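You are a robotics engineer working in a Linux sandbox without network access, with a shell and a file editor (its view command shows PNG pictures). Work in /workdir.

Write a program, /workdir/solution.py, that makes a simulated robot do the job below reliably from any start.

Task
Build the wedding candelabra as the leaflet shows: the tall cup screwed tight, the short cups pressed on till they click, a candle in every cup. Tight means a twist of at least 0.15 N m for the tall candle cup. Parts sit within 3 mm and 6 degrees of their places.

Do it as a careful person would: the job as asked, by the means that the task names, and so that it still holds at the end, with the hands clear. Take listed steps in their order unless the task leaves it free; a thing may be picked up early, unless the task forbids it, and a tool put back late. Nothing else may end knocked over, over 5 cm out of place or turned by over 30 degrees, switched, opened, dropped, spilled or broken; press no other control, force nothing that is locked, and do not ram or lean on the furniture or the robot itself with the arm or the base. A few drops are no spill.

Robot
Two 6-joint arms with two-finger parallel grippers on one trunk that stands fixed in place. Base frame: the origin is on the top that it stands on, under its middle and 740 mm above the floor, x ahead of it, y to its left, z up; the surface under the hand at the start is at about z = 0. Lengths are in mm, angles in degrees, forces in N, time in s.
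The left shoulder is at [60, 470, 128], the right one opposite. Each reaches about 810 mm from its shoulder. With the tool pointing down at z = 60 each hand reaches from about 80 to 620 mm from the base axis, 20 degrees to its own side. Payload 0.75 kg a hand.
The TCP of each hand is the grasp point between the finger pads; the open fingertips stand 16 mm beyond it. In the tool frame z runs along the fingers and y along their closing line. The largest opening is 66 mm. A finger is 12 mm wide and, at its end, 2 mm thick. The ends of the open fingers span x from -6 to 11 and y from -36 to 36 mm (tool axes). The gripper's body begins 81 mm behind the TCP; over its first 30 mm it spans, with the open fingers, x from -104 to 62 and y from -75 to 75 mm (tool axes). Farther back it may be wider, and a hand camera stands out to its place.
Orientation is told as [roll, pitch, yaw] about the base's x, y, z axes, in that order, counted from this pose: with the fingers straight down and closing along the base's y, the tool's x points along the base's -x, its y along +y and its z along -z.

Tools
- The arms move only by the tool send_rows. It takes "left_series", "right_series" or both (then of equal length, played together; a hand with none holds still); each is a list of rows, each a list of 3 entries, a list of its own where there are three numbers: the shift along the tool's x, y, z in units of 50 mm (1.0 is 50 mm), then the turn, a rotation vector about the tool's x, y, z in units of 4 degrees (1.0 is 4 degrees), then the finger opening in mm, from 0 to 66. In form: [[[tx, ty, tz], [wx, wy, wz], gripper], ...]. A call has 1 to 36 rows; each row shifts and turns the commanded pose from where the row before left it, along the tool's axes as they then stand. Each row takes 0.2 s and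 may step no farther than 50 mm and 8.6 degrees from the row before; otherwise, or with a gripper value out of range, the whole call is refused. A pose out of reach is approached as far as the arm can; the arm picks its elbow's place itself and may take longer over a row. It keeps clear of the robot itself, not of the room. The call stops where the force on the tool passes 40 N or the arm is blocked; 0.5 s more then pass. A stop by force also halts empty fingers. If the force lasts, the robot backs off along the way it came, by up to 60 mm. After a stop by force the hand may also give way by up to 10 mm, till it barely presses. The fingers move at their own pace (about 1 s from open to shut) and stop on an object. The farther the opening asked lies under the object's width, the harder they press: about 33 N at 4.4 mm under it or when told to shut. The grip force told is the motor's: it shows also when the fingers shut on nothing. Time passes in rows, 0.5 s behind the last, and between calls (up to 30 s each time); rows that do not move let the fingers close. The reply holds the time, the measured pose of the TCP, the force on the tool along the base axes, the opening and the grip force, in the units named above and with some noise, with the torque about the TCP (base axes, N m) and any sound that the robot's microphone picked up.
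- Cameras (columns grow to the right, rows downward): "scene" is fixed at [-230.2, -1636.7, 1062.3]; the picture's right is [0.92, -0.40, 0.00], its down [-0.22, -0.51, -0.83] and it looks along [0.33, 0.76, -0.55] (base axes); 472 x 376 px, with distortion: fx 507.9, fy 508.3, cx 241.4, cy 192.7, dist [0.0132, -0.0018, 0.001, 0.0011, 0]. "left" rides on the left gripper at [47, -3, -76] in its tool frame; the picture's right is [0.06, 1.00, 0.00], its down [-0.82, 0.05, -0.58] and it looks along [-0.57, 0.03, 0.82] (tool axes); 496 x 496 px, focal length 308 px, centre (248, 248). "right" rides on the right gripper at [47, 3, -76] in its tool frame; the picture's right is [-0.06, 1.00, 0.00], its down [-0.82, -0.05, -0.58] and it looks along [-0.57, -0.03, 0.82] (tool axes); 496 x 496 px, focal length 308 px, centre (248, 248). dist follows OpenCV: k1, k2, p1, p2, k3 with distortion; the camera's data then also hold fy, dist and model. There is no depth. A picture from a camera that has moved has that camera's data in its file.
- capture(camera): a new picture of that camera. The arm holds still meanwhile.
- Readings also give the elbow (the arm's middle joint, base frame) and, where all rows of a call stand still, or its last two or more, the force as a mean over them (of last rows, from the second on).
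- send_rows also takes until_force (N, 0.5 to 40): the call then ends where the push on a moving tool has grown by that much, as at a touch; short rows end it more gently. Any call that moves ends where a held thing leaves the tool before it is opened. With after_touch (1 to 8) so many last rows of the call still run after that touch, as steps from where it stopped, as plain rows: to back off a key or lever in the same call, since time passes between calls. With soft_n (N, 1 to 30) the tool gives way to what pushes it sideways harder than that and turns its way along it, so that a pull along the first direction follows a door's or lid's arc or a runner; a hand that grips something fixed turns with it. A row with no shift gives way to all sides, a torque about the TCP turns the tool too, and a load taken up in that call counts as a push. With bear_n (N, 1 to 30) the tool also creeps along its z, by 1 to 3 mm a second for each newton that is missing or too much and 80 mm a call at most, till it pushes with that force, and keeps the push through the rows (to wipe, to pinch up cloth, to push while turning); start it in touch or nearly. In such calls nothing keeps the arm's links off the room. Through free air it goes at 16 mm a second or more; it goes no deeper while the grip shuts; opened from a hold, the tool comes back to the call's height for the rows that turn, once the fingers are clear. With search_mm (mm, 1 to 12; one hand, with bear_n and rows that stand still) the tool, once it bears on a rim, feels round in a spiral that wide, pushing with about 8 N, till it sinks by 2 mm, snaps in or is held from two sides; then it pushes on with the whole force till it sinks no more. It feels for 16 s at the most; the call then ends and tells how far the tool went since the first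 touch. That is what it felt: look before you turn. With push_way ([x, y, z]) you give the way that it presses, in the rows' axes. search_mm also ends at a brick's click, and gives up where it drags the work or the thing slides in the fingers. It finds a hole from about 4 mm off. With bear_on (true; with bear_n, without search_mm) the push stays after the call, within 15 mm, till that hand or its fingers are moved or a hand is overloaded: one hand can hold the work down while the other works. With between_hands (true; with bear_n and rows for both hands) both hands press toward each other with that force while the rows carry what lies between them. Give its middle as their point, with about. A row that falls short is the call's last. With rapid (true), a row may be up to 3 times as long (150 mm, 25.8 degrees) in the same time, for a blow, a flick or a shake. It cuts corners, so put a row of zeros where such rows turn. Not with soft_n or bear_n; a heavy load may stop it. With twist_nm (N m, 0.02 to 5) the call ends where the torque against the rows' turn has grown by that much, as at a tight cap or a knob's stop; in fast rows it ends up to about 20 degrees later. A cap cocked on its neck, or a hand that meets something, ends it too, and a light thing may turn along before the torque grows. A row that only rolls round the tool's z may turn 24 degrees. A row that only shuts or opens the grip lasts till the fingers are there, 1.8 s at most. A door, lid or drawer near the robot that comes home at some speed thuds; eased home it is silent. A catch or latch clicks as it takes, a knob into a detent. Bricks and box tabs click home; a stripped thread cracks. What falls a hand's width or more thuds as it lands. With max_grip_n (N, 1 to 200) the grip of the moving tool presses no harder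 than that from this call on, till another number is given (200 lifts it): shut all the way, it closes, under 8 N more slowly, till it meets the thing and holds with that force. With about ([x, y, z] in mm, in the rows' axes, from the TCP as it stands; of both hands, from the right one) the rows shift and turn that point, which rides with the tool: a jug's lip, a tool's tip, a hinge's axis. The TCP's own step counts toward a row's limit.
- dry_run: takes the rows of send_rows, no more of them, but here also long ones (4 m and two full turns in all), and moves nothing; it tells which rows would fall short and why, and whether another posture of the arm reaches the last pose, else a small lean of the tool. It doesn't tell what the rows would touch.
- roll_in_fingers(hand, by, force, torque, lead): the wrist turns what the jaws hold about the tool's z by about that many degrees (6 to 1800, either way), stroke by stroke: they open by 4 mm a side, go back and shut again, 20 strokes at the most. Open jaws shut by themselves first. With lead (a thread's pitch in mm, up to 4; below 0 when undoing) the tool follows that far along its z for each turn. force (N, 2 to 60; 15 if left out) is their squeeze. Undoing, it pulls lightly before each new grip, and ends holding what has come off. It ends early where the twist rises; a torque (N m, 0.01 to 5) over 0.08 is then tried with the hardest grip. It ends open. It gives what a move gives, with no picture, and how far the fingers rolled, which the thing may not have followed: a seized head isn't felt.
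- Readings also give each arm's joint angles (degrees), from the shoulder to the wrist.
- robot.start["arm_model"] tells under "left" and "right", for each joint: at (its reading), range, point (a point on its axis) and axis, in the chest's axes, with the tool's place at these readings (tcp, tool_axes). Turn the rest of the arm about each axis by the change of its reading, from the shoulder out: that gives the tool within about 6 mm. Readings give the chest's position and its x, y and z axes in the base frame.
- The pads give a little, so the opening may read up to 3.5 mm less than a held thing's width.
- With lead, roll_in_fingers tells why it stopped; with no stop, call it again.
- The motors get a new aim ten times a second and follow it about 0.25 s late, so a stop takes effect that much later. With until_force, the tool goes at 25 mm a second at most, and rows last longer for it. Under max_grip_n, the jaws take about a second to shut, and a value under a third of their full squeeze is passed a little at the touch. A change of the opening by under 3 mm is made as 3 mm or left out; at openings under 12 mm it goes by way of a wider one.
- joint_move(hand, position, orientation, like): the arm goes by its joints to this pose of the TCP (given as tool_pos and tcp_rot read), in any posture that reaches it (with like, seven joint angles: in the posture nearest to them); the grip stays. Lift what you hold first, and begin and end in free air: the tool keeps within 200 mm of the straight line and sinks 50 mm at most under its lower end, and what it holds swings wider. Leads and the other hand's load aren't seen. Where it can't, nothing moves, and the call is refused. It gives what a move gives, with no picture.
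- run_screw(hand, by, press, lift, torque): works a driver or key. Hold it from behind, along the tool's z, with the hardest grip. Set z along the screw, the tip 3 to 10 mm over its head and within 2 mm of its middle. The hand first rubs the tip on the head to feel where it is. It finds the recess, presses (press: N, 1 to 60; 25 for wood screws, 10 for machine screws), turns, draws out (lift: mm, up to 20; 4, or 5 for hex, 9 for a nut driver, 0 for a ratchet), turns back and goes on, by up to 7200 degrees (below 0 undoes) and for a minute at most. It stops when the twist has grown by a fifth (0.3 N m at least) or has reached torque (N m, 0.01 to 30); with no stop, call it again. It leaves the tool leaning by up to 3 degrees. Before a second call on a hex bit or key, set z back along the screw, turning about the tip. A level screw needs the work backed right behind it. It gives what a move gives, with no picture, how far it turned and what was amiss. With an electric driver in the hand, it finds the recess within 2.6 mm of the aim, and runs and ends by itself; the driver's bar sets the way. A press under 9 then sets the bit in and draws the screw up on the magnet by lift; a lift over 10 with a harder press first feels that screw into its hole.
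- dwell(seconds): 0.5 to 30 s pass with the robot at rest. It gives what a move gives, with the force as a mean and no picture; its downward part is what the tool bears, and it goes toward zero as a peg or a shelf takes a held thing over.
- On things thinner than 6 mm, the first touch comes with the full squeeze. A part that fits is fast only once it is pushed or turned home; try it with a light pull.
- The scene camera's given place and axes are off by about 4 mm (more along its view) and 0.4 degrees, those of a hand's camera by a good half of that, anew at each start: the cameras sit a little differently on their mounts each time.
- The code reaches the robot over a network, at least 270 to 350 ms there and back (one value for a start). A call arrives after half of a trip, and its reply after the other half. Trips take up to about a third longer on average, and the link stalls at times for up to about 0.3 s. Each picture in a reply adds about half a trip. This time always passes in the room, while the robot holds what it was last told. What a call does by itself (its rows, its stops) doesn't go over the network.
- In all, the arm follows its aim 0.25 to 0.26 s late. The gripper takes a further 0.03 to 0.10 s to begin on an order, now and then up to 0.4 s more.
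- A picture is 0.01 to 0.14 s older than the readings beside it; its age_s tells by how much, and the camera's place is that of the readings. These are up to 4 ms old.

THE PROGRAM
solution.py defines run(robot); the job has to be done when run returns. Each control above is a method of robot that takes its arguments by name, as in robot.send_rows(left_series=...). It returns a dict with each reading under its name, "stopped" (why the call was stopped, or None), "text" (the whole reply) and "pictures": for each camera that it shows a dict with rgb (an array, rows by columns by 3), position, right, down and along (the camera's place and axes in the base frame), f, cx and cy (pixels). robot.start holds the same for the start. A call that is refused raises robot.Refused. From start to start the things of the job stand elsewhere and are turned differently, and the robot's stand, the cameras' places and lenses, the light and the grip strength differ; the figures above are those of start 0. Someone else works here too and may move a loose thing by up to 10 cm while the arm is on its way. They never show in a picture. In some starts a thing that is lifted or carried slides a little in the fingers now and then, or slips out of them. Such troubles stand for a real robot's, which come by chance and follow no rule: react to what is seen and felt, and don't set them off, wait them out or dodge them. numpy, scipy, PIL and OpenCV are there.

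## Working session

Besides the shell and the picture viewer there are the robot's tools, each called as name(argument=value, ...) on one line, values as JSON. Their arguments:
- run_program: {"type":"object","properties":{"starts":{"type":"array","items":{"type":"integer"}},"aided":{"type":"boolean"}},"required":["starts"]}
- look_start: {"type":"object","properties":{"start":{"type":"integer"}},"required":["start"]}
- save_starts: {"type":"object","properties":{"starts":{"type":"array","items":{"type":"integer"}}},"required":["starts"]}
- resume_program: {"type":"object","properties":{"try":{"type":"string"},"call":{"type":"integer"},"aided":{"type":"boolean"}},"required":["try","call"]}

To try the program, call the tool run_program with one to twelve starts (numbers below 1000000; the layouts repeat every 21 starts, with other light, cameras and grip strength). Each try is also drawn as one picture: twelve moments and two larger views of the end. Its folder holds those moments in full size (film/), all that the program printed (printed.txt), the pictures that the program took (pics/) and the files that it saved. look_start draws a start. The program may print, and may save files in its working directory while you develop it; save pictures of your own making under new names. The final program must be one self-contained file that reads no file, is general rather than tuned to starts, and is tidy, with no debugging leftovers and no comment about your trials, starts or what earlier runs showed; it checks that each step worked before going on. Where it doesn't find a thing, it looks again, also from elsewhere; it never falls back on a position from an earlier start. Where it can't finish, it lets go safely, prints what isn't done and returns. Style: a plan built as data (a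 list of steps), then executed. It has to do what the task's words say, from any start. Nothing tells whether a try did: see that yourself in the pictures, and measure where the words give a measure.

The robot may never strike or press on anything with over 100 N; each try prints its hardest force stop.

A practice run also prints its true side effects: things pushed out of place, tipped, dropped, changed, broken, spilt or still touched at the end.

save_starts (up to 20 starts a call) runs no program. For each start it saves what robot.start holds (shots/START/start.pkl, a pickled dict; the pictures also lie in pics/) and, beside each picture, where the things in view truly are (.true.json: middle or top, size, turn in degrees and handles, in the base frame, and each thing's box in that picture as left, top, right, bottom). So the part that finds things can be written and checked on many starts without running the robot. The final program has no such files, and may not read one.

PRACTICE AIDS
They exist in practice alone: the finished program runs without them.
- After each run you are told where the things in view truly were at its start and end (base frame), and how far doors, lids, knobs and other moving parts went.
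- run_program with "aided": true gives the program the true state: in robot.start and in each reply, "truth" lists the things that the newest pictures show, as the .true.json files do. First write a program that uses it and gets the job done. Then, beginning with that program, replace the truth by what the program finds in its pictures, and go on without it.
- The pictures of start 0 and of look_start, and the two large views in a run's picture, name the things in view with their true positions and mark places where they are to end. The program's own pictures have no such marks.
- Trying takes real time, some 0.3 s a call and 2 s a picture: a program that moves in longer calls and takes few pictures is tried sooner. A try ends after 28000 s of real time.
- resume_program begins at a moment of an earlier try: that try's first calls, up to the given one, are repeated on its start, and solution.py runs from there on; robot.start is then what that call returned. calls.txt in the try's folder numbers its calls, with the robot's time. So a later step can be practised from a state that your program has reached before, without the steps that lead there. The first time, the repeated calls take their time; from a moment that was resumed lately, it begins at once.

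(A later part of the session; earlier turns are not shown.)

```bash
cd /workdir && cat src/90_plan.py; cat dev/tail_dev.py dev/tail_all.py; cat dev/load.py dev/dig.py dev/sub.py
```

```text
# ---------------------------------------------------------------- the steps

@dataclass(eq=False)
class Step:
    name: str
    shape: Shape
    seat: np.ndarray            # where the part belongs, in the plinth's frame
    guides: list                # (shape, height) of what it is aimed at, the coarser one first
    gates: tuple                # the heights above its seat at which the way in narrows
    rest: float = 2.5           # how far above its seat it may come to rest, before it is fastened
    tilts: tuple = None         # the tilts at which it may be held, if not all will do
    prepare: Callable = None
    twirl: float = 0.0          # the turn it is given before it is let go, to start its thread
    fasten: Callable = None

    @property
    def entry(self):
        return self.gates[0]


def cheapest(moves):
    return min(filter(None, moves), key=lambda move: move.cost, default=None)


def relay(bench, move):
    take(bench, move)
    set_down(bench, move.arm, move.place)


def make_room(bench):
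    """Moves aside the parts that the hands could not take any more once the candelabra's arms are on."""
    for thing in [thing for thing in bench.things if thing.shape in (TALL_CUP, DISH, SHORT_CUP, CANDLE)]:
        shape = thing.shape
        step = next(step for step in PLAN if step.shape is shape)
        last = max(i for i, other in enumerate(PLAN) if other.shape is (SHORT_CUP if shape is CANDLE else shape))
        bulk = [Thing(other.shape, bench.seat(other)).bulk for other in PLAN[:last + 1] if other not in bench.mounted]
        costs = [hardship(bench, arm, thing.pose @ spins_of(shape) @ grip, lift_for(shape), opening_for(shape),
                          bench.standing(thing), bulk).min() + cost
                 for arm in bench.arms.values() for grip, cost in grips_on(shape, step.tilts or TILTS[shape])]
        if min(costs) > (8 if shape is CANDLE else 4):
            move = plan_relay(bench, thing, bench.seat(step), step.entry, step.tilts, bulk[:1])
            if move:
                relay(bench, move)


def fetch(bench, step):
    """Takes up a part for the step; one that is badly placed for it is first brought to a better spot."""
    def direct(things):
        return cheapest(plan_move(bench, thing, bench.seat(step), step.entry, SHOULDER, step.tilts) for thing in things)

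    things = bench.loose(step.shape)
    if not things:
        raise Trouble(f"no {step.shape.name} is to be seen")
    move = direct(things)
    if move is None or move.cost > 8:
        detour = cheapest(plan_relay(bench, thing, bench.seat(step), step.entry, step.tilts) for thing in things[:2])
        if detour and (move is None or detour.cost + 3 < move.cost):
            relay(bench, detour)
            move = direct([detour.thing])
    if move is None:
        raise Trouble(f"no hand can bring a {step.shape.name} to its place")
    take(bench, move)


def put_in(bench, arm, step):
    thing = arm.held
    place = sight_seat(bench, arm, step)
    for other in bench.arms.values():
        other.clicked = False
    insert(arm, place, step.gates, step.rest)
    pose = shift(z=max(height_over(arm, place) - 1, 0)) @ place
    if step.twirl:
        arm.turn_only({})
        arm.roll_to(step.twirl)
    bench.mounted[step], thing.placed = thing, True
    let_go(arm, pose)


def confirm(bench, thing):
    """Looks whether a part stands in its place: from where the nearer hand is, and failing that from above."""
    arm = min(bench.arms.values(), key=lambda arm: norm(arm.pose[:2, 3] - thing.xy))
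    for look in (lambda: [arm.look()], lambda: bench.orbit(bench.arms["right"], np.r_[thing.xy, 110], OVERVIEW)):
        spread = (1.2, 1.2, 1.2, 0, 0, 2 * bool(thing.shape.period))
        pose, quality = fit(thing.shape, thing.pose, look(), spread, bench.standing(thing))
        if quality > 0.4:
            thing.pose = pose
            return
    bench.lose(thing)
    raise Trouble(f"the {thing.shape.name} is not seen in its place")


def mount(bench, step):
    """Does what is left to do of a step."""
    if step not in bench.mounted:
        if not bench.holder:
            if step.prepare:
                step.prepare(bench)
            fetch(bench, step)
        put_in(bench, bench.holder, step)
    confirm(bench, bench.mounted[step])
    if step.fasten:
        step.fasten(bench, bench.mounted[step])
        confirm(bench, bench.mounted[step])


def back_off(bench):
    """After trouble: notes whether a part has left the fingers, and lifts the hands."""
    for arm in bench.arms.values():
        if arm.held:
            arm.set_fingers(0)
            if arm.gap < 10:
                arm.held.pose = arm.pose
                bench.lose(arm.held)
                arm.held = None
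        elif arm.opening < 10 < arm.gap:
            arm.set_fingers(arm.gap + 9)
        arm.goal = arm.pose
        rise(arm, max(230 - arm.goal[2, 3], 0))


def carry_out(bench, step):
    """Tries a step till it is done. A part that is still held gets one more try before all is looked at anew."""
    for attempt in range(7):
        try:
            if attempt:
                back_off(bench)
                if not (attempt % 2 and bench.holder and bench.holder.held.shape is step.shape):
                    if bench.holder:
                        put_aside(bench, bench.holder)
                    bench.resight_stand()
                    bench.search()
            return mount(bench, step)
        except Trouble as trouble:
            print(f"{step.name}: {trouble}")
    raise Trouble(f"the {step.name} cannot be put in its place")


# ---------------------------------------------------------------- the plan

HUB = POST_TOP - 14
ARMS = {name: shift(*ARM_ENDS[i]) for name, i in (("far", 0), ("left", 1), ("right", 3), ("near", 2))}
CUPS = [(name, end, SHORT_CUP, HUB + STEP_TOP) for name, end in ARMS.items()]
CUPS.insert(2, ("middle", shift(), TALL_CUP, POST_TOP))
PLAN = [
    Step("rose ring", RING, shift(z=PLINTH_TOP), [(POST, 0)], (STUD_TOP - PLINTH_TOP, 8)),
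    Step("column", COLUMN, shift(z=DOME_TOP), [(POST, 0)], (STUD_TOP - DOME_TOP, POST_TOP - DOME_TOP)),
    Step("crosspiece", CROSSPIECE, shift(z=HUB), [(COLUMN, DOME_TOP), (POST, 0)], (STUD_TOP - HUB, POST_TOP - HUB),
         prepare=make_room),
    Step("tall cup", TALL_CUP, shift(z=POST_TOP), [(CROSSPIECE, HUB)], (STUD_TOP - POST_TOP,), rest=10, tilts=(0,),
         prepare=Bench.resight_stand, twirl=STROKE, fasten=screw_tight),
    *[Step(f"{name} drip dish", DISH, end @ shift(z=HUB + PAN_TOP), [(ARM_END, HUB)],
           (PIN_TOP - PAN_TOP, STEP_TOP - PAN_TOP), prepare=Bench.resight_stand if name == "far" else None)
      for name, end in ARMS.items()],
    *[Step(f"{name} short cup", SHORT_CUP, end @ shift(z=HUB + STEP_TOP), [(DISH, HUB + PAN_TOP), (ARM_END, HUB)],
           (PIN_TOP - STEP_TOP,), rest=7, tilts=(10, 0, 20), fasten=press_home) for name, end in ARMS.items()],
    *[Step(f"{name} candle", CANDLE, end @ shift(z=z + cup.height - 22), [(cup, z)], (22,))
      for name, end, cup, z in CUPS],
]


def run(robot):
    bench, steps = Bench(robot), list(PLAN)
    try:
        bench.survey()
        while steps:
            carry_out(bench, steps[0])
            steps.pop(0)
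    except Trouble as trouble:
        print(f"Giving up: {trouble}. Not done: {', '.join(step.name for step in steps)}.")
        with suppress(Trouble):
            back_off(bench)
            if bench.holder:
                put_aside(bench, bench.holder)
    for arm in bench.arms.values():
        with suppress(Trouble):
            bench.park(arm)
# ---- development harness
import pickle,time,os,traceback,base64,zlib
np.set_printoptions(suppress=True,precision=1,linewidth=220,floatmode='fixed')
class DEV: calls=0;raw=[];log=None;n=0;truth=None;quiet=True;views=[]
def say(*a):
    if DEV.log is None: DEV.log=open('log.txt','w')
    print(*a,file=DEV.log,flush=True)
class Spy:
    def __init__(s,robot): s._r=robot;s.start=robot.start;s.Refused=robot.Refused;DEV.truth=robot.start.get('truth')
    def __getattr__(s,name):
        def f(**k):
            r=getattr(s._r,name)(**k);DEV.calls+=1
            if r.get('truth'): DEV.truth=r['truth']
            return r
        return f
SKIP=('left_','right_','chest','clock','right joints allow','left joints allow');_call=Arm.call
def call(self,control,**k):
    t=_call(self,control,**k);r=self.reply;s=self.side
    DEV.raw.append((DEV.calls,s,control,self.command.copy(),self.goal.copy(),{a[len(s)+1:]:b for a,b in r.items() if a.startswith(s)},r['clock'],self.held and self.held.shape.name,self.heading.copy()))
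    extra={a:b for a,b in k.items() if 'series' not in a and control!='joint_move'};n=len(k.get(s+'_series',[]))
    odd=control not in('send_rows','joint_move') or r['stopped'] or any(not l.startswith(SKIP) for l in t.split('\n') if l.strip()) and control=='send_rows' 
    if not DEV.quiet or odd:
        pt=self.held.pose[:3,3] if self.held else MIDDLE;az=turn('z',-np.degrees(self.joints[0]))
        say(f'#{DEV.calls} {s[0]} n{n} at',apply(self.pose,pt),'miss',apply(az,self.miss(pt)),'F',apply(az,r[s+'_contact_force']),'S%.1f'%self.support,'gap',self.gap,('q6 %.1f cmd %.1f Mz %.2f'%(np.degrees(self.joints[5]),np.degrees(inverse(s,self.command)[5]),r[s+'_moment'][2]) if abs(r[s+'_moment'][2])>.2 or 'twist_nm' in k else ''),extra or '',('\n     '+' '.join(l for l in t.split('\n') if not l.startswith(SKIP))[:420]) if odd else '')
    return t
Arm.call=call
_fit=fit
def fit(shape,pose,views,spread,others=(),pivot=np.eye(4)):
    p,q=_fit(shape,pose,views,spread,others,pivot)
    if not DEV.quiet and views:
        DEV.n+=1;say(f'   fit{DEV.n} {shape.name} q{q:.2f} d',untwist(inv(pose@pivot)@p@pivot),'at',p[:3,3],f'lean {lean_of(p):.1f} yaw {yaw_of(p):.1f}')
        ims=[]
        for v in views[:3]:
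            im=cv2.resize(v.image,None,fx=2,fy=2,interpolation=cv2.INTER_CUBIC)
            P,_=shape.edges(apply(inv(p),v.camera[:3,3]));u=v.project(apply(p,P))
            if not len(u): continue
            for (x,y),o in zip((u+.5)*2-.5,v.shows(u)):
                if 0<=x<990 and 0<=y<990: im[int(y+.5),int(x+.5)]=(0,255,255) if o else (255,0,0)
            u=u.clip(0,495);h=int(np.clip(np.ptp(u,axis=0).max()*.6+15,50,248));x,y=np.int32(np.clip((u.min(0)+u.max(0))/2,h,496-h))*2
            ims.append(cv2.resize(im[y-2*h:y+2*h,x-2*h:x+2*h],(400,400),interpolation=cv2.INTER_AREA))
        if ims: cv2.imwrite(f'fit{DEV.n:03d}.jpg',np.hstack(ims)[...,::-1],[1,92])
        DEV.views.append((DEV.n,shape.name,pose,p,q,[(v.arm.side,v.joints,v.gap,getattr(v,'number',None)) for v in views],spread,pivot))
    return p,q
_look=Arm.look
def look(self):
    v=_look(self);v.number=DEV.calls
    if not DEV.quiet and DEV.truth:
        p=self.pose[:2,3];T=sorted(DEV.truth,key=lambda t:norm(np.array(t['centre'][:2])-p))[:3]
        say(f'#{DEV.calls} look',*[(t['name'][-10:],t['centre'],t['yaw'],t['tilt']) for t in T])
    return v
Arm.look=look
NAMES={s.name:s for s in(SLAB,RACK,*PARTS)}
def state_of(b,**more):
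    return dict(calls=DEV.calls,arms={k:dict({n:getattr(a,n) for n in a.__dict__ if n not in('robot','reply','held','side')},held=a.held and b.things.index(a.held)) for k,a in b.arms.items()},
        things=[(t.shape.name,t.pose,t.placed) for t in b.things],P=np.float16(b.clutter.points),mounted={PLAN.index(s):b.things.index(t) for s,t in b.mounted.items()},spots=b.spots,**more)
def save(b,name,**more):
    pickle.dump(state_of(b,**more),open(f'state_{name}.pkl','wb'));say(f'== state {name} at call {DEV.calls}')
def restore(robot,d):
    b=Bench.__new__(Bench);b.things=[Thing(NAMES[n],p,f) for n,p,f in d['things']];b.plinth=b.things[0];b.spots=d['spots'];b.arms={};b.lost=[]
    for k,v in d['arms'].items():
        a=b.arms[k]=Arm.__new__(Arm);a.clicked=False;a.failed=[];a.__dict__.update(v,robot=robot,side=k,reply=robot.start);a.held=v['held'] and b.things[v['held']]
    b.clutter=Clutter(np.float64(d['P']),[]);b.mounted={PLAN[i]:b.things[j] for i,j in d['mounted'].items()}
    DEV.calls=d['calls'];return b
def begin(robot):
    robot=Spy(robot)
    if 'STATE' in globals(): b=restore(robot,pickle.loads(zlib.decompress(base64.b64decode(STATE))))
    else:
        b=Bench(robot);t=time.process_time();b.survey();say('survey',[sum(t.shape is s for t in b.things) for s in PARTS],'cpu %.0f'%(time.process_time()-t),'clock',b.arms['left'].reply['clock']);save(b,'survey')
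    DEV.quiet=False;return b
def finish(): pickle.dump((DEV.raw,DEV.views),open('raw.pkl','wb'))
def wrap_fn(name,fmt):
    f=globals()[name]
    def g(*a,**k):
        say('>>',name,fmt(*a,**k) if fmt else '');return f(*a,**k)
    g.__name__=name;globals()[name]=g
wrap_fn('take',lambda b,m:f"{m.thing.shape.name} {m.arm.side} {m.thing.pose[:3,3]} {polar(m.arm.side,m.thing.pose@m.spin@m.grip)} -> {polar(m.arm.side,m.place@m.grip)} cost {m.cost:.1f}")
wrap_fn('insert',lambda a,p,g,r:f"{a.held.shape.name} {p[:3,3]} held {untwist(a.held.pose@tool_axes(0))}")
wrap_fn('let_go',lambda a,p:f"{a.held.shape.name} at {p[:3,3]} off {(a.pose@a.held.pose)[:3,3]-p[:3,3]}")
for n in('set_down','back_off','press_home','sight_seat','screw_tight','confirm','put_aside'): wrap_fn(n,None)
for s in PLAN:
    if s.fasten: s.fasten=globals()[s.fasten.__name__]
_print=print
def print(*a,**k):
    if 'file' not in k: say('!!',*a)
    _print(*a,**k)
_carry,_run,_survey=carry_out,run,Bench.survey
def carry_out(b,step):
    i=PLAN.index(step)
    if step in b.mounted or i>=LAST: return
    say('STEP',i,step.name,'clock',max(a.reply['clock'] for a in b.arms.values()));_carry(b,step);save(b,str(i))
def run(robot):
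    global Bench
    try:
        b=begin(robot);b.survey=lambda:None;keep=Bench;Bench=lambda r:b
        _run(robot)
    except Exception as e: say(traceback.format_exc());_print('EXC',repr(e))
    finish()
LAST=99
import sys,pickle,glob,numpy as np
src='\n\n'.join(open(f).read() for f in sorted(glob.glob('/workdir/src/*.py')))+open('/workdir/dev/tail_dev.py').read()
exec(compile(src,'sol','exec'),globals())
say=lambda *a:None
class R: start={}
def load(run,name):
    return restore(R,pickle.load(open(f'/workdir/runs/{run}/state_{name}.pkl','rb')))
def why(b,thing,tilts=None,sides=('right',)):
    sh=thing.shape
    for side in sides:
      a=b.arms[side]
      for (g,c) in grips_on(sh,tilts or TILTS[sh]):
        P=thing.pose@spins_of(sh)@g;ok=a.reaches(P)&a.reaches(shift(z=lift_for(sh))@P);f=a.clears_foot(P)
        rm=b.room(a,P,opening_for(sh),b.standing(thing));cl=b.clutter;b.clutter=None;r2=b.room(a,P,opening_for(sh),b.standing(thing));b.clutter=cl
        sp=np.degrees(a.joints_for(P)[:,5])
        _print(side,'tilt %.0f'%polar(side,P[0])[4],' '.join('%.0f:%s%.0f/%.0f'%(sp[i],'' if f[i] else 'F',rm[i],r2[i]) for i in np.argsort(sp) if ok[i] and abs(sp[i])<115))
def plot(b,name):
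    H=(b.clutter.distances<0).sum(2)*5;im=cv2.applyColorMap(np.uint8(np.clip(H,0,255)),cv2.COLORMAP_JET);im[H==0]=40
    im=cv2.resize(im,None,fx=4,fy=4,interpolation=cv2.INTER_NEAREST);px=lambda x,y:(int((y+900)*.8),int((x+250)*.8))
    for s in b.spots: cv2.circle(im,px(*s),1,(0,160,0),-1)
    for t in b.things:
        for x,y,r,h in t.bulk: cv2.circle(im,px(x,y),int(r*.8),(255,255,255),1)
    for x,y,r,h in ROBOT_BULK: cv2.circle(im,px(x,y),int(r*.8),(0,0,255),1)
    cv2.imwrite(name,im[140:,60:1080][::-1,::-1])
import sys,glob,re,os
for d in sorted(glob.glob(f'/workdir/runs/{sys.argv[1]}_start*'),key=lambda s:int(s.split('start')[1])):
    f=d+'/log.txt'
    if not os.path.exists(f): print(d,'no log');continue
    L=open(f).read().split('\n');st=[l for l in L if l.startswith('== state')]
    print('--',os.path.basename(d),[l for l in L if l.startswith('survey')][:1],st[-1:] ,'takes',sum(l.startswith('>> take') for l in L))
    last=None
    for i,l in enumerate(L):
        if l.startswith('!!') or re.match(r'\w*(Error|Trouble|Refused)',l.split('.')[-1] if ':' in l and l.startswith(('solution','__main__')) else l) or ('heard' in l and 'snap' not in l):
            if l!=last: print('   ',i+1,l.strip()[:200])
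            last=l
def sub(f,a,b):
    import glob
    f=glob.glob(f'/workdir/src/{f}*')[0] if f[0].isdigit() else '/workdir/'+f
    s=open(f).read();assert s.count(a)==1,(f,s.count(a),a);open(f,'w').write(s.replace(a,b))
def func(f,name,new):
    "replace a def (top-level or method) by new text"
    import glob,re
    f=glob.glob(f'/workdir/src/{f}*')[0];L=open(f).read().split('\n')
    i=[k for k,l in enumerate(L) if re.match(rf'\s*(def|class) {name}\b',l)];assert len(i)==1,(name,i);i=i[0];ind=len(L[i])-len(L[i].lstrip());j=i+1
    while j<len(L) and (not L[j].strip() or len(L[j])-len(L[j].lstrip())>ind): j+=1
    while not L[j-1].strip(): j-=1
    if not new.strip():
        while j<len(L) and not L[j].strip(): j+=1
    open(f,'w').write('\n'.join(L[:i]+(new.strip('\n').split('\n') if new.strip() else [])+L[j:]))
```

```bash
cd /workdir && cat src/10_geometry.py src/20_shapes.py
```

```text
"""Builds the wedding candelabra as its leaflet shows.

Each arm first calibrates itself against the plinth and the drip dishes. The parts are then found in the hand
cameras' pictures and measured by fitting their known shapes to the edges seen: on the table, in the fingers,
and in their places. Lengths are in mm, angles in degrees (joint angles in radians), poses are 4x4 matrices.
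"""
from contextlib import suppress
from dataclasses import dataclass
from itertools import product
from typing import Callable

import cv2
import numpy as np
from scipy import ndimage
from scipy.spatial.transform import Rotation


class Trouble(Exception):
    """A step did not work; the message says what was seen or felt."""


# ---------------------------------------------------------------- poses and kinematics

def shift(x=0.0, y=0.0, z=0.0):
    x, y, z = np.broadcast_arrays(x, y, z)
    pose = np.tile(np.eye(4), x.shape + (1, 1))
    pose[..., :3, 3] = np.stack([x, y, z], -1)
    return pose


def turn(axis, degrees):
    angle = np.radians(degrees)
    i, j = {"x": (1, 2), "y": (2, 0), "z": (0, 1)}[axis]
    pose = np.tile(np.eye(4), np.shape(angle) + (1, 1))
    pose[..., i, i] = pose[..., j, j] = np.cos(angle)
    pose[..., j, i] = np.sin(angle)
    pose[..., i, j] = -np.sin(angle)
    return pose


def twist(values):
    """The pose given by a shift (three numbers) and a rotation vector (three more)."""
    pose = shift(*values[:3])
    pose[:3, :3] = Rotation.from_rotvec(values[3:], degrees=True).as_matrix()
    return pose


def untwist(pose):
    return np.r_[pose[:3, 3], Rotation.from_matrix(pose[:3, :3]).as_rotvec(degrees=True)]


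def apply(pose, points):
    return np.asarray(points, float) @ pose[:3, :3].T + pose[:3, 3]


def norm(vectors):
    return np.linalg.norm(vectors, axis=-1)


def wrap(degrees, period=360.0):
    return (degrees + period / 2) % period - period / 2


def yaw_of(pose):
    return np.degrees(np.arctan2(pose[1, 0], pose[0, 0]))


def lean_of(pose):
    return np.degrees(np.arccos(np.clip(pose[2, 2], -1, 1)))


def squared(pose, like):
    """The pose on the table under a square thing, turned by quarters to be as like the other as it can."""
    return shift(*pose[:2, 3]) @ turn("z", yaw_of(like) + wrap(yaw_of(pose) - yaw_of(like), 90))


def tool_axes(azimuth, tilt=0.0):
    """Fingers down, camera looking along the azimuth, fingertips tilted forward."""
    return turn("z", azimuth) @ turn("y", 180.0 - np.asarray(tilt))


inv = np.linalg.inv
SHOULDER = {"right": np.array([60.0, -470.0, 128.0]), "left": np.array([60.0, 470.0, 128.0])}
UPPER_ARM, ELBOW_OFFSET, FOREARM, HAND = 300.0, 60.0, 300.0, 199.7
JOINT_MIN = np.radians([-150, -55, 32, -110, 16, -150])
JOINT_MAX = np.radians([150, 72, 165, 110, 121, 150])


def forward(side, joints):
    q = np.moveaxis(np.degrees(joints), -1, 0)
    return (shift(*SHOULDER[side]) @ turn("z", q[0]) @ turn("y", q[1]) @ shift(ELBOW_OFFSET, 0, UPPER_ARM)
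            @ turn("y", q[2]) @ shift(z=FOREARM) @ turn("z", q[3]) @ turn("y", q[4]) @ turn("z", q[5])
            @ shift(z=HAND))


def inverse(side, pose):
    """Joint angles with the elbow up; for a pose out of reach, those of the stretched arm."""
    wrist = pose[..., :3, 3] - HAND * pose[..., :3, 2] - SHOULDER[side]
    upper, skew = np.hypot(UPPER_ARM, ELBOW_OFFSET), np.arctan2(ELBOW_OFFSET, UPPER_ARM)
    bend = np.arccos(np.clip((norm(wrist) ** 2 - upper ** 2 - FOREARM ** 2) / (2 * upper * FOREARM), -1, 1))
    waist = np.arctan2(wrist[..., 1], wrist[..., 0])
    shoulder = (np.arctan2(norm(wrist[..., :2]), wrist[..., 2]) - skew
                - np.arctan2(FOREARM * np.sin(bend), upper + FOREARM * np.cos(bend)))
    m = turn("y", -np.degrees(shoulder + bend + skew)) @ turn("z", -np.degrees(waist)) @ pose
    return np.stack([waist, shoulder, bend + skew, np.arctan2(m[..., 1, 2], m[..., 0, 2]),
                     np.arccos(np.clip(m[..., 2, 2], -1, 1)), np.arctan2(m[..., 2, 1], -m[..., 2, 0])], -1)


def polar(side, pose):
    """Azimuth, radius and height of a tool pose about the shoulder; its yaw from that azimuth, its tilt and roll."""
    x, y = pose[:2, 3] - SHOULDER[side][:2]
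    azimuth = np.degrees(np.arctan2(y, x))
    yaw, pitch, roll = Rotation.from_matrix((pose @ tool_axes(0))[:3, :3]).as_euler("ZYX", degrees=True)
    return np.array([azimuth, np.hypot(x, y), pose[2, 3], wrap(yaw - azimuth), -pitch, -roll])


def from_polar(side, values):
    azimuth, radius, z, yaw, tilt, roll = np.moveaxis(np.array(values, float), -1, 0)
    return (shift(*SHOULDER[side][:2]) @ turn("z", azimuth) @ shift(radius, 0, z) @ tool_axes(yaw, tilt)
            @ turn("x", roll))


def sweep(side, start, end, stride, eased=False):
    """Poses from one set of polar values to another, at most a stride (and a quarter as many degrees) apart."""
    change = end - start
    length = norm([np.radians(change[0]) * max(start[1], end[1]), change[1], change[2]])
    angle = norm([change[0] + change[3], change[4], change[5]])
    count = int(max(length, 4 * angle) / stride * (1.57 if eased else 1)) + 1
    shares = np.arange(1, count + 1) / count
    return from_polar(side, start + np.outer((1 - np.cos(np.pi * shares)) / 2 if eased else shares, change))


def least_squares(residuals, start, spread, noise, rounds=4, expected=None):
    """Robust Gauss-Newton; each unknown is held to its expected value by its spread."""
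    x = np.array(start, float)
    expected = np.zeros(len(x)) if expected is None else expected
    for _ in range(rounds):
        r = residuals(x)
        jacobian = np.array([residuals(x + step) - r for step in 1e-3 * np.eye(len(x))]).T / 1e-3
        weight = 0.1 / (noise ** 2 + r ** 2)
        normal = jacobian.T @ (jacobian * weight[:, None]) + np.diag(spread ** -2.0)
        x -= np.linalg.solve(normal, jacobian.T @ (weight * r) + (x - expected) / spread ** 2)
    return x
# ---------------------------------------------------------------- the parts' shapes

def circle(radius, z, count, phase=0.0):
    angle = np.radians(phase + np.arange(count) * 360.0 / count)
    return np.c_[radius * np.cos(angle), radius * np.sin(angle), np.full(count, float(z))]


class Lathe:
    """A turned solid, given by the corners (radius, height) of its section, counter-clockwise."""

    def __init__(self, *corners):
        self.corners = np.array(corners, float)
        self.steps = np.roll(self.corners, -1, 0) - self.corners
        self.normals = self.steps[:, ::-1] * [1, -1] / norm(self.steps)[:, None]
        section = np.zeros((520, 280), np.uint8)
        cv2.fillPoly(section, [np.int32(self.corners * 4)], 1)
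        self.section = cv2.erode(section, np.ones((3, 3))) > 0

    def contains(self, points):
        row, column = np.int32(points[..., 2] * 4), np.int32(norm(points[..., :2]) * 4)
        return self.section[row.clip(0, 519), column.clip(0, 279)] & (row > 0)

    def edges(self, eye):
        """Points on the outlines and sharp rims seen from eye, and the edges' directions there."""
        points, ways = [], []
        for i, ((radius, z), step, normal) in enumerate(zip(self.corners, self.steps, self.normals)):
            if radius > 0:
                rim = circle(radius, z, int(np.clip(radius * 2.5, 12, 56)))
                sight = np.c_[rim[:, :2] @ eye[:2] / radius - radius, eye[2] - rim[:, 2]]
                before, after = sight @ self.normals[i - 1] > 0, sight @ normal > 0
                rim = rim[(before != after) | (before & (normal @ self.normals[i - 1] < 0.55))]
                points.append(rim)
                ways.append(np.cross([0, 0, 1], rim) / radius)
            count = int(norm(step) / 2.5)
            if count and normal[0] > 0.3:
                r, h = (self.corners[i] + np.outer((np.arange(count) + 0.5) / count, step)).T
                cosine = (r - normal[1] * (eye[2] - h) / normal[0]) / max(norm(eye[:2]), 1e-6)
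                r, h, cosine = (values[abs(cosine) < 1] for values in (r, h, cosine))
                for sign in (-1, 1):
                    angle = np.arctan2(eye[1], eye[0]) + sign * np.arccos(cosine)
                    outward = np.c_[np.cos(angle), np.sin(angle)]
                    points.append(np.c_[outward * r[:, None], h])
                    ways.append(np.c_[outward * step[0], np.full(len(h), step[1])] / norm(step))
        return np.vstack(points), np.vstack(ways)


class Block:
    """A square prism. Its edges are those of its top, and with upright=True its two outlines as well."""

    def __init__(self, half, bottom, top, count, upright=False):
        self.half, self.bottom, self.top, self.count, self.upright = half, bottom, top, count, upright

    def contains(self, points):
        z = points[..., 2]
        return (abs(points[..., :2]).max(-1) < self.half - 0.3) & (z > self.bottom) & (z < self.top - 0.3)

    def edges(self, eye):
        points, ways = [], []
        along = np.linspace(-0.85, 0.85, self.count)
        for quarter in turn("z", np.arange(4) * 90.0):
            points.append(apply(quarter, [(self.half, self.half * s, self.top) for s in along]))
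            ways.append(np.tile(quarter[:3, 1], (self.count, 1)))
            x, y, _ = apply(quarter.T, eye)
            if self.upright and (x > self.half) != (y > self.half):
                heights = np.arange(self.bottom + 4, self.top, 3.0)
                points.append(apply(quarter, [(self.half, self.half, z) for z in heights]))
                ways.append(np.tile([0, 0, 1.0], (len(heights), 1)))
        return np.vstack(points), np.vstack(ways)


@dataclass(eq=False)
class Shape:
    name: str
    solids: list            # (solid, its place in the part)
    bulk: list              # (x, y, radius, top): upright cylinders that enclose the part
    marks: list = ()        # (colour, points, weight): the colours by which it is spotted
    period: float = 0.0     # the turn after which it looks the same; 0 for a round part
    width: float = 0.0      # where the fingers hold it
    grip_height: float = 0.0
    core: float = np.inf    # seen from close by, only the edges this near its axis are true to the model

    @property
    def height(self):
        return max(top for *_, top in self.bulk)

    @property
    def underside(self):
        return np.vstack([circle(r, 0, int(r / 3) + 1) + (x, y, 0)
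                          for x, y, radius, _ in self.bulk for r in np.arange(radius, 0, -15)])

    def hides(self, points, eye):
        """Which of the points lie behind the part, seen from eye."""
        rays = (eye - points) / norm(eye - points)[:, None]
        probes = points[:, None] + rays[:, None] * np.r_[1.2:12:1.2, 12:130:2.5][:, None]
        return np.any([solid.contains(probes - place).any(1) for solid, place in self.solids], 0)

    def edges(self, eye):
        found = [solid.edges(eye - place) for solid, place in self.solids]
        points = np.vstack([points + place for (points, _), (_, place) in zip(found, self.solids)])
        seen = ~self.hides(points, eye) & ((norm(eye) > 220) | (norm(points[:, :2]) < self.core))
        return points[seen], np.vstack([ways for _, ways in found])[seen]


def round_part(name, section, width, grip_height, marks):
    solid = Lathe(*section)
    return Shape(name, [(solid, MIDDLE)], [(0, 0, *solid.corners.max(0))], marks, 0, width, grip_height)


def brass_marks(*heights):
    return [("brass", circle(6, z, 4), 1 / len(heights)) for z in heights]


MIDDLE = np.zeros(3)
ARM_ENDS = circle(85, 0, 4)
ROSES = circle(48, 0, 8)
PLINTH_TOP, DOME_TOP, POST_TOP, STUD_TOP = 24.0, 34.0, 104.0, 117.0
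PAN_TOP, STEP_TOP, PIN_TOP = 21.0, 26.0, 38.0

SLAB = Shape("plinth", [(Block(64.7, 0, 22, 14), MIDDLE)],
             [(0, 0, 22, DOME_TOP), (0, 0, 5, STUD_TOP)] + [(x, y, 46, 23) for x, y, _ in circle(46, 0, 4, 45)],
             [("white", np.r_[circle(55, 22, 4), circle(77, 22, 4, 45), circle(60, 22, 8, 22.5)], 0.8),
              ("white", np.r_[circle(77, 22, 4), circle(84, 22, 8, 22.5)], -0.8),
              ("brass", circle(13, 28, 6), 0.3)], period=90)
POST = Shape("post", [(Lathe((0, 22), (22, 22), (22, 26), (15, 32), (9, DOME_TOP), (0, DOME_TOP)), MIDDLE),
                      (Block(4.5, DOME_TOP, POST_TOP, 3, upright=True), MIDDLE),
                      (Lathe((0, POST_TOP), (3, POST_TOP), (3, 116), (2.2, STUD_TOP), (0, STUD_TOP)), MIDDLE)],
             [(0, 0, 6.5, STUD_TOP)], period=90)
ROSE = Lathe((0, 12), (6, 13), (12, 21), (14, 30), (12.5, 35), (8, 38), (0, 39))
RING = Shape("rose ring", [(Lathe((22.7, 0), (57, 0), (57, 8), (22.7, 8)), MIDDLE)] + [(ROSE, p) for p in ROSES],
             [(0, 0, 71, 16)] + [(x, y, 14, 39) for x, y, _ in ROSES],
             [("pink", np.vstack([circle(8, 32, 5) + p for p in ROSES[::2]]), 0.7), ("green", circle(28, 8, 8), 0.4)],
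             period=90, width=28, grip_height=32, core=25)
ARM_END = Shape("arm's end", [(Lathe((0, 18), (11.7, 18), (11.9, PAN_TOP), (7, PAN_TOP), (7, STEP_TOP), (4, STEP_TOP),
                                     (4, 36), (2.7, PIN_TOP), (0, PIN_TOP)), MIDDLE)], [(0, 0, 12.5, PIN_TOP)])
CROSSPIECE = Shape("crosspiece",
                   [(Lathe((0, 0), (15, 0), (15, 14), (0, 14)), MIDDLE), (Block(4.9, 14, 14, 4), MIDDLE)]
                   + [(ARM_END.solids[0][0], p) for p in ARM_ENDS],
                   [(0, 0, 15, 14)] + [(x, y, 12.5, PIN_TOP) for x, y, _ in ARM_ENDS]
                   + [(x, y, 5, 18) for r in (24, 38, 52, 66) for x, y, _ in circle(r, 0, 4)],
                   [("brass", circle(10, 12, 4, 45), 0.25), ("brass", np.r_[circle(30, 8, 4), circle(55, 8, 4)], 0.3),
                    ("brass", np.r_[circle(79, 21, 4), circle(91, 21, 4)], 0.55)], period=90, width=30, grip_height=16)
COLUMN = round_part("column", [(7, 0), (14, 0), (13.7, 3), (9.5, 7), (9.5, 12), (14.6, 19), (16.4, 27), (14.5, 36),
                               (9, 45), (13.8, 51), (14.4, 55.7), (7.4, 55.8)], 33, 36, brass_marks(12, 27, 39))
TALL_CUP = round_part("tall cup", [(0, 0), (11.4, 0), (11.4, 3), (8.8, 6), (8.8, 31), (14, 36), (14.1, 57.3),
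                                   (15.5, 58.3), (15.6, 59.7), (12.4, 59.7), (11.3, 56), (11, 38), (0, 38)], 31, 53,
                      brass_marks(12, 33, 48))
SHORT_CUP = round_part("short cup", [(0, 0), (11.7, 0), (11.7, 3), (8.5, 6), (8.5, 11), (14.1, 15.3), (14.2, 36.3),
                                     (15.5, 37.3), (15.6, 38.7), (12.4, 38.7), (11.3, 35), (11, 17), (0, 17)], 31, 32,
                       brass_marks(12, 21, 33))
DISH = round_part("drip dish", [(8.5, 0.7), (12, 0), (25.4, 2.2), (27.1, 12.8), (24.2, 12.7), (24.2, 4), (7.2, 3.7)],
                  54, 18, [("white", circle(18, 8, 8), 1.0), ("white", circle(36, 8, 8), -0.8)])
CANDLE = round_part("candle", [(0, 0), (10.6, 0), (10.4, 91.5), (9, 100.5), (3.4, 109), (0, 109)], 21, 75,
                    [("wax", circle(3, z, 4), 0.34) for z in (37, 62, 87)]
                    + [("wax", circle(25, z, 8), -0.3) for z in (37, 62, 87)])
RACK_FLOOR = 8.0
RACK = Shape("candle rack", [(Block(25, 0, 30, 2), np.array([x, 0.0, 0.0])) for x in range(-100, 101, 50)],
             [(x, 0, 29, 30) for x in range(-100, 101, 25)], period=180)


@dataclass(eq=False)
class Thing:
    shape: Shape
    pose: np.ndarray        # in the base frame; while it is held, in the tool's frame
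    placed: bool = False

    @property
    def xy(self):
        return self.pose[:2, 3]

    @property
    def bulk(self):
        """Cylinders (x, y, radius, top) that stand on the table and enclose the thing."""
        x, y, radius, top = np.transpose(self.shape.bulk)
        lean = np.sin(np.radians(lean_of(self.pose)))
        shares = np.linspace(0, 1, 2 + int(lean * self.shape.height / 12)) if lean > 0.1 else [1]
        ends = [apply(self.pose, np.c_[x, y, top * share]) for share in shares]
        return np.vstack([np.c_[end[:, :2], radius, end[:, 2] + radius * lean] for end in ends])
```

```bash
cd /workdir && cat src/30_vision.py src/50_calibration.py
```

```text
# ---------------------------------------------------------------- pictures

TABLE_LOW, TABLE_HIGH = np.array([-20.0, -800.0]), np.array([660.0, 300.0])


def mount_of(side):
    """The hand camera's pose in the tool frame, as it is meant to be."""
    sign = 1 if side == "right" else -1
    pose = shift(47.0, 2.8 * sign, -75.7)
    axes = [[-0.0599 * sign, -0.8166, -0.574], [0.9982, -0.049 * sign, -0.0344 * sign], [0.0, -0.5751, 0.8181]]
    pose[:3, :3] = Rotation.from_matrix(axes).as_matrix()
    return pose


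def finger_outline(gap, sign):
    """Corners of a finger as the hand camera sees it: outer edge, two tip corners, inner edge."""
    corners = np.array([[14.06, 16.14, -15], [8.64, 0.07, 16], [-1.51, -0.12, 15.31], [-18.2, 4.58, -30]])
    return (corners + [0, gap / 2, 0]) * [1, sign, 1]


def ramp(values, low, high):
    return np.clip((values - low) / (high - low), 0, 1)


def likeness(colour, rgb):
    """How much pixels look like one of the named colours, from 0 to 1."""
    red, green, blue = np.moveaxis(np.log(rgb / 225 + 0.03), -1, 0)
    warm, yellow = red - green, green - blue
    if colour == "brass":
        return ramp(yellow - 0.6 * warm, 0.17, 0.33) * ramp(warm, -0.12, -0.04)
    if colour == "white":
        return ramp(yellow, 0.1, 0.05) * ramp(green, -0.9, -0.6) * ramp(warm, 0.2, 0.12)
    if colour == "pink":
        return ramp(warm - yellow, 0.4, 0.7) * ramp(warm, 0.25, 0.4)
    if colour == "green":
        return ramp(warm, -0.05, -0.13)
    if colour == "wax":
        return ramp(yellow - warm, 0.03, 0.1) * ramp(yellow, 0.33, 0.26) * ramp(warm, 0.15, 0.11) * ramp(warm, -0.05, 0.0)
    return ramp(abs(warm - 0.11), 0.11, 0.07) * ramp(abs(yellow - 0.15), 0.16, 0.12) * ramp(green, -1.5, -1.2)


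class View:
    """One picture of a hand camera, with the joint readings that go with it."""

    def __init__(self, arm, picture):
        self.arm, self.gap, self.focal = arm, arm.gap, picture["f"]
        self.centre = np.array([picture["cx"], picture["cy"]]) - 0.5
        self.joints = inverse(arm.side, arm.camera_bias @ camera_pose(picture) @ inv(mount_of(arm.side)))
        self.image = cv2.GaussianBlur(picture["rgb"], (0, 0), 0.6)
        self.clear = np.zeros(self.image.shape[:2], np.uint8)
        self.clear[3:-3, 3:-3] = 1
        for sign in (-1, 1):
            outer, near, far, inner = self.pixels(apply(inv(arm.mount), finger_outline(self.gap, sign)))
            side = self.centre[0] + sign * 400
            corners = [near + (outer - near) * 9, near, far, far + (inner - far) * 9, (side, 900)]
            cv2.fillPoly(self.clear, [np.int32(corners)], 0)
            cv2.fillPoly(self.clear, [np.int32([far + (0, 18), (side, 225), (side, 900)])], 0)
        self.clear = cv2.erode(self.clear, np.ones((7, 7)))

    @property
    def tool(self):
        return self.arm.true_pose(self.joints)

    @property
    def camera(self):
        return self.tool @ self.arm.mount

    def pixels(self, points):
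        """Projects points that are given in the camera's frame."""
        return points[..., :2] / np.maximum(points[..., 2:], 1.0) * self.focal + self.centre

    def project(self, points):
        return self.pixels(apply(inv(self.camera), points))

    def sample(self, pixels, image=None):
        image = self.image if image is None else image
        return cv2.remap(image, np.float32(pixels.clip(-9, 999)), None, cv2.INTER_LINEAR).astype(np.float32)

    def shows(self, pixels):
        column, row = np.moveaxis(np.int32(pixels.clip(0, len(self.clear) - 1)), -1, 0)
        return self.clear[row, column] > 0

    def cover(self, shape, pose):
        """Leaves out the part of the picture that a thing in the fingers takes up."""
        for x, y, radius, top in shape.bulk:
            rims = np.vstack([circle(radius + 1, z, 24) + (x, y, 0) for z in (0, top)])
            pixels = self.project(apply(pose, rims))
            cv2.fillConvexPoly(self.clear, cv2.convexHull(np.int32(pixels.clip(-2000, 2000))), 0)


def camera_pose(picture):
    pose = shift(*picture["position"])
    pose[:3, :3] = Rotation.from_matrix(np.c_[picture["right"], picture["down"], picture["along"]]).as_matrix()
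    return pose


class Edges:
    """Points on a model's edges in one view, with the picture's edges found across each of them."""

    def __init__(self, view, pose, points, ways, span, pale=False):
        self.view, self.points, self.span = view, points, span
        self.to_camera = inv(view.camera) @ pose
        self.pixels = view.pixels(apply(self.to_camera, points))
        along = view.pixels(apply(self.to_camera, points + 0.1 * ways)) - self.pixels
        along /= norm(along)[:, None] + 1e-9
        self.normals = along[:, ::-1] * [-1, 1]
        self.steps = np.arange(-span - 1, span + 1.1, 0.5)
        across = self.pixels[:, None] + self.normals[:, None] * self.steps[:, None]
        profile = np.mean([view.sample(across + along[:, None] * s) for s in (-1.2, 0, 1.2)], 0)
        change = profile[:, 2:] - profile[:, :-2]
        slope = np.maximum(-change[..., 2], 0) if pale else norm(change) / 1.4
        left, middle, right = slope[:, :-2], slope[:, 1:-1], slope[:, 2:]
        peak = (middle > left) & (middle >= right) & (middle > 3.5)
        self.offsets = self.steps[2:-2] + 0.25 * (left - right) / np.minimum(left - 2 * middle + right, -1e-6) * peak
        self.strength = peak * middle / (middle + (25 if pale else 12))

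    def moved(self, motion):
        """How far across the edges the points move in the picture, for a motion in the model's frame."""
        return ((self.view.pixels(apply(self.to_camera @ motion, self.points)) - self.pixels) * self.normals).sum(1)

    def nearest(self, expected, window):
        """The offset and the strength of the best edge near the expected offset, for each point."""
        merit = self.strength * np.exp(-0.5 * ((self.offsets - np.reshape(expected, (-1, 1))) / window) ** 2)
        rows, best = np.arange(len(merit)), merit.argmax(1)
        return self.offsets[rows, best], merit[rows, best]


def edges_of(view, shape, pose, span, others=()):
    """The edges of a part that a view should show; others are the things that may hide them."""
    eye = view.camera[:3, 3]
    points, ways = shape.edges(apply(inv(pose), eye))
    seen = view.shows(view.project(apply(pose, points)))
    for other in others:
        if seen.any():
            into = inv(other.pose)
            seen[seen] = ~other.shape.hides(apply(into @ pose, points[seen]), apply(into, eye))
    if seen.sum() < np.clip(0.2 * len(seen), 10, 30):
        return None
    return Edges(view, pose, points[seen], ways[seen], span, pale=shape is SLAB)


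def fit(shape, pose, views, spread, others=(), pivot=np.eye(4)):
    """Moves a part's pose till its edges match the views.

    It moves by about the spread: along the axes of the pivot, a pose in the part's frame, and about them.
    Returns the pose, and from 0 to 1 how well the edges are borne out.
    """
    def motion(values):
        return pivot @ twist(values) @ inv(pivot)

    spread = np.maximum(np.array(spread, float), 1e-3)
    start, random, quality = pose, np.random.default_rng(0), 0.0
    for narrowing in (1.0, 0.3, 0.0):
        found = []
        for view in views:
            scale = view.focal / norm(view.camera[:3, 3] - pose[:3, 3])
            span = np.ceil(3 + narrowing * scale * 2 * (spread[:3].max() + spread[3:].max()))
            found.append(edges_of(view, shape, pose, min(span, 40), others))
        found = [edges for edges in found if edges]
        if not found:
            return pose, 0.0
        slopes = [np.transpose([edges.moved(motion(step)) / 0.01 for step in 0.01 * np.eye(6)]) for edges in found]
        gone, best = untwist(inv(start @ pivot) @ pose @ pivot), np.zeros(6)
        for share in (1.0, 0.4, 0.15) if narrowing else ():
            trials = np.vstack([best, best + random.normal(size=(500, 6)) * spread * narrowing * share])
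            merit = -0.006 * (((trials + gone) / spread) ** 2).sum(1) * sum(len(s) for s in slopes)
            for edges, slope in zip(found, slopes):
                blur = 1.4 + 0.12 * edges.span * share
                field = ndimage.gaussian_filter1d(ndimage.maximum_filter1d(edges.strength, 3), blur) * blur
                index = np.int32((trials @ slope.T + edges.span) * 2 + 0.5).clip(0, field.shape[1] - 1)
                merit += field[np.arange(len(slope)), index].sum(1)
            best = trials[merit.argmax()]
        slope = np.vstack(slopes)
        for window in (2.0, 1.5, 1.0, 0.8):
            offset, merit = np.hstack([edges.nearest(s @ best, window) for edges, s in zip(found, slopes)])
            weight = merit / (1 + (offset - slope @ best) ** 2)
            best = np.linalg.solve(slope.T @ (slope * weight[:, None]) + np.diag(spread ** -2.0),
                                   slope.T @ (weight * offset) - gone / spread ** 2)
        pose, quality = pose @ motion(best), float(np.mean(merit > 0.25))
    return pose, quality


def nearest_views(views, shape, pose, most=6):
    ends = apply(pose, [[0, 0, 0], [0, 0, shape.height]])
    shown = [view for view in views if view.shows(view.project(ends)).all()]
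    return sorted(shown, key=lambda view: norm(view.camera[:3, 3] - ends[0]))[:most]


class Mosaic:
    """The colours that several views show over a stretch of the table, at any height."""
    CELL = 3.0

    def __init__(self, views, low, high):
        self.views, self.layers = views, {}
        self.grid = np.stack(np.meshgrid(*(np.arange(a, b, self.CELL) for a, b in zip(low, high)), indexing="ij"), -1)

    def layer(self, colour, z):
        if (colour, z) not in self.layers:
            points = np.dstack([self.grid, np.full(self.grid.shape[:2], z)])
            total, count = np.zeros((2,) + points.shape[:2], np.float32)
            for view in self.views:
                pixels = view.project(points)
                weight = view.shows(pixels) * ramp(-norm(points - view.camera[:3, 3]), -750, -350)
                total += weight * likeness(colour, view.sample(pixels))
                count += weight
            self.layers[colour, z] = total / (count + 0.05)
        return self.layers[colour, z]

    def spot(self, shape, most, base=0.0, least=0.3):
        """The likeliest poses of a part that stands at the height base, going by its colours."""
        yaws = np.arange(0, shape.period or 1, 4.0)
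        scores = np.zeros((len(yaws),) + self.grid.shape[:2], np.float32)
        for score, yaw in zip(scores, yaws):
            for colour, points, weight in shape.marks:
                layer = self.layer(colour, base + points[0, 2])
                for x, y, _ in apply(turn("z", yaw), points) / self.CELL:
                    move = np.float32([[1, 0, -y], [0, 1, -x]])
                    score += weight / len(points) * cv2.warpAffine(layer, move, layer.shape[::-1])
        score = cv2.GaussianBlur(scores.max(0), (0, 0), 1.0)
        peaks = np.argwhere((score == ndimage.maximum_filter(score, 9)) & (score > least))
        peaks = sorted(peaks, key=lambda peak: -score[tuple(peak)])[:most]
        return [(shift(*self.grid[i, j], base) @ turn("z", yaws[scores[:, i, j].argmax()]), float(score[i, j]))
                for i, j in peaks]


def stereo_points(first, second):
    """Points on textured surfaces, from two views taken side by side."""
    def grey(view):
        return cv2.cvtColor(view.image, cv2.COLOR_RGB2GRAY).astype(np.float32)[::2, ::2]

    def mean(image):
        return cv2.blur(image, (5, 5))

    a, b = grey(first), grey(second)
    lens = np.array([[first.focal / 2, 0, first.centre[0] / 2], [0, first.focal / 2, first.centre[1] / 2], [0, 0, 1]])
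    step = inv(second.camera) @ first.camera
    spread_a = mean(a * a) - mean(a) ** 2
    nearness = np.linspace(1 / 1500, 1 / 100, 110)
    match = np.zeros((len(nearness),) + a.shape, np.float32)
    for layer, near in zip(match, nearness):
        plane = lens @ (step[:3, :3] + np.outer(step[:3, 3], [0, 0, near])) @ inv(lens)
        warped, clear = (cv2.warpPerspective(image, plane, a.shape, flags=cv2.INTER_LINEAR | cv2.WARP_INVERSE_MAP)
                         for image in (b, second.clear[::2, ::2].astype(np.float32)))
        layer[:] = ((mean(a * warped) - mean(a) * mean(warped)) * (mean(clear) > 0.99)
                    / np.sqrt((spread_a + 2) * (mean(warped * warped) - mean(warped) ** 2 + 2)))
    best, index = match.max(0), match.argmax(0)
    rival = np.where(abs(np.arange(len(nearness))[:, None, None] - index) > 3, match, -1).max(0)
    good = (best > 0.88) & (best - rival > 0.12) & (mean(first.clear[::2, ::2].astype(np.float32)) > 0.99)
    labels = np.where(good, index + 9, 0).astype(np.int16)
    cv2.filterSpeckles(labels, 0, 25, 2)
    rows, columns = np.nonzero(labels)
    rays = np.c_[columns, rows, np.ones(len(rows))] @ inv(lens).T
    points = rays / nearness[index[rows, columns], None]
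    return apply(first.camera, points[points[:, 2] > 130])
# ---------------------------------------------------------------- calibration

@dataclass
class Sighting:
    """Edge points of a landmark (of the fingers, where there is none) and where a view shows them."""
    view: View
    landmark: Thing
    points: np.ndarray
    pixels: np.ndarray
    normals: np.ndarray


def sighting_from(edges, landmark, expected=0.0):
    offset, merit = edges.nearest(expected, 1.0)
    good = merit > 0.25
    return Sighting(edges.view, landmark, edges.points[good],
                    (edges.pixels + edges.normals * offset[:, None])[good], edges.normals[good])


def sight_landmark(view, landmark, guess, spread):
    if norm(view.camera[:3, 3] - guess[:3, 3]) > 620:
        return None
    pose, quality = fit(landmark.shape, guess, [view], spread)
    edges = edges_of(view, landmark.shape, pose, 3)
    return sighting_from(edges, landmark) if edges and quality > (0.75 if landmark.shape is SLAB else 0.55) else None


def sight_fingers(view):
    points, ways = [], []
    for sign in (-1, 1):
        corners = finger_outline(view.gap, sign)
        for a, b in zip(corners, corners[1:]):
            points.append(a + np.outer(np.linspace(0.15, 0.85, 6), b - a))
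            ways.append(np.tile(sign * (a - b) / norm(b - a), (6, 1)))
    points, ways = np.vstack(points), np.vstack(ways)
    edges = Edges(view, view.tool, points, ways, 30, pale=True)
    slope = np.transpose([edges.moved(twist(step)) for step in np.eye(6)[:3]])
    trials = np.array(list(product(np.arange(-6, 6.1, 0.5), repeat=3))) * [1, 1, 1.4]
    index = np.int32((trials @ slope.T + edges.span) * 2 + 0.5).clip(0, edges.strength.shape[1] - 1)
    merit = ndimage.gaussian_filter1d(edges.strength, 2.5)[np.arange(len(slope)), index].sum(1)
    return sighting_from(edges, None, slope @ trials[merit.argmax()])


def adjust(sightings, noises):
    """Fits the arms' errors and the landmarks' places to the sightings; returns the typical miss in pixels."""
    views = list(dict.fromkeys(s.view for s in sightings))
    arms = list(dict.fromkeys(view.arm for view in views))
    landmarks = list(dict.fromkeys(s.landmark for s in sightings if s.landmark))
    counts = [len(s.points) for s in sightings]
    points, pixels, normals = (np.vstack([getattr(s, name) for s in sightings]) for name in ("points", "pixels", "normals"))
    which_view = np.array([views.index(s.view) for s in sightings])
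    which_landmark = np.array([landmarks.index(s.landmark) if s.landmark else -1 for s in sightings])
    focal = np.repeat([s.view.focal for s in sightings], counts)[:, None]
    pixels = pixels - np.repeat([s.view.centre for s in sightings], counts, 0)
    joints, size = np.array([view.joints for view in views]), len(Arm.ERROR_SPREAD)

    def residuals(x):
        tools, cameras = np.zeros((2, len(views), 4, 4))
        for i, arm in enumerate(arms):
            arm.errors = x[i * size:(i + 1) * size]
            own = [view.arm is arm for view in views]
            tools[own] = arm.true_pose(joints[own])
            cameras[own] = tools[own] @ arm.mount
        for landmark, (u, v, yaw) in zip(landmarks, x[len(arms) * size:].reshape(-1, 3)):
            landmark.pose = shift(u, v) @ turn("z", yaw)
        frames = np.where((which_landmark < 0)[:, None, None], tools[which_view],
                          np.array([landmark.pose for landmark in landmarks])[which_landmark])
        into = np.repeat(inv(cameras)[which_view] @ frames, counts, 0)
        seen = np.einsum("nij,nj->ni", into[:, :3, :3], points) + into[:, :3, 3]
        return ((seen[:, :2] / seen[:, 2:] * focal - pixels) * normals).sum(1)

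    places = np.ravel([(*landmark.xy, yaw_of(landmark.pose)) for landmark in landmarks])
    x = np.r_[np.hstack([arm.errors for arm in arms]), places]
    spread = np.hstack([Arm.ERROR_SPREAD] * len(arms) + [(99, 99, 99 if t.shape.period else 1e-3) for t in landmarks])
    for noise in noises:
        x = least_squares(residuals, x, spread, noise, 2, np.r_[np.zeros(len(arms) * size), places])
    return float(np.median(abs(residuals(x))))


def calibrate(views, plinth):
    """Finds both arms' errors from all that the views show of the plinth and the dishes."""
    own = [[view for view in views if view.arm is arm] for arm in dict.fromkeys(view.arm for view in views)]
    fingers = [sight_fingers(view) for some in own for view in some[::4]]
    sightings = []
    for view in views:
        for guess, _ in Mosaic([view], plinth.xy - 170, plinth.xy + 170).spot(SLAB, 1, least=0.45):
            sightings.append(sight_landmark(view, plinth, squared(guess, plinth.pose), (2, 2, 10, 3, 3, 2)))
    sightings = [s for s in sightings if s]
    if len(sightings) < 4:
        raise Trouble("the plinth is not seen clearly enough")
    adjust(sightings + fingers, (10, 3, 1, 0.4))
    landmarks = [plinth]
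    for some in own:
        for pose, _ in Mosaic(some, TABLE_LOW, TABLE_HIGH).spot(DISH, 8, least=0.4):
            new = all(norm(pose[:2, 3] - mark.xy) > (85 if mark is plinth else 40) for mark in landmarks)
            if new and sum(fit(DISH, pose, [view], (4, 4, 0, 0, 0, 0))[1] > 0.6 for view in some) >= 2:
                landmarks.append(Thing(DISH, pose))
    for spread in (4, 1.5):
        sightings = [sight_landmark(view, mark, mark.pose, (spread, spread, spread / 3, 0.2, 0.2, 0.5 * (mark is plinth)))
                     for view in views for mark in landmarks]
        miss = adjust([s for s in sightings if s] + fingers, (1, 0.4))
    if miss > 0.6:
        raise Trouble("the pictures do not agree with one another")
```

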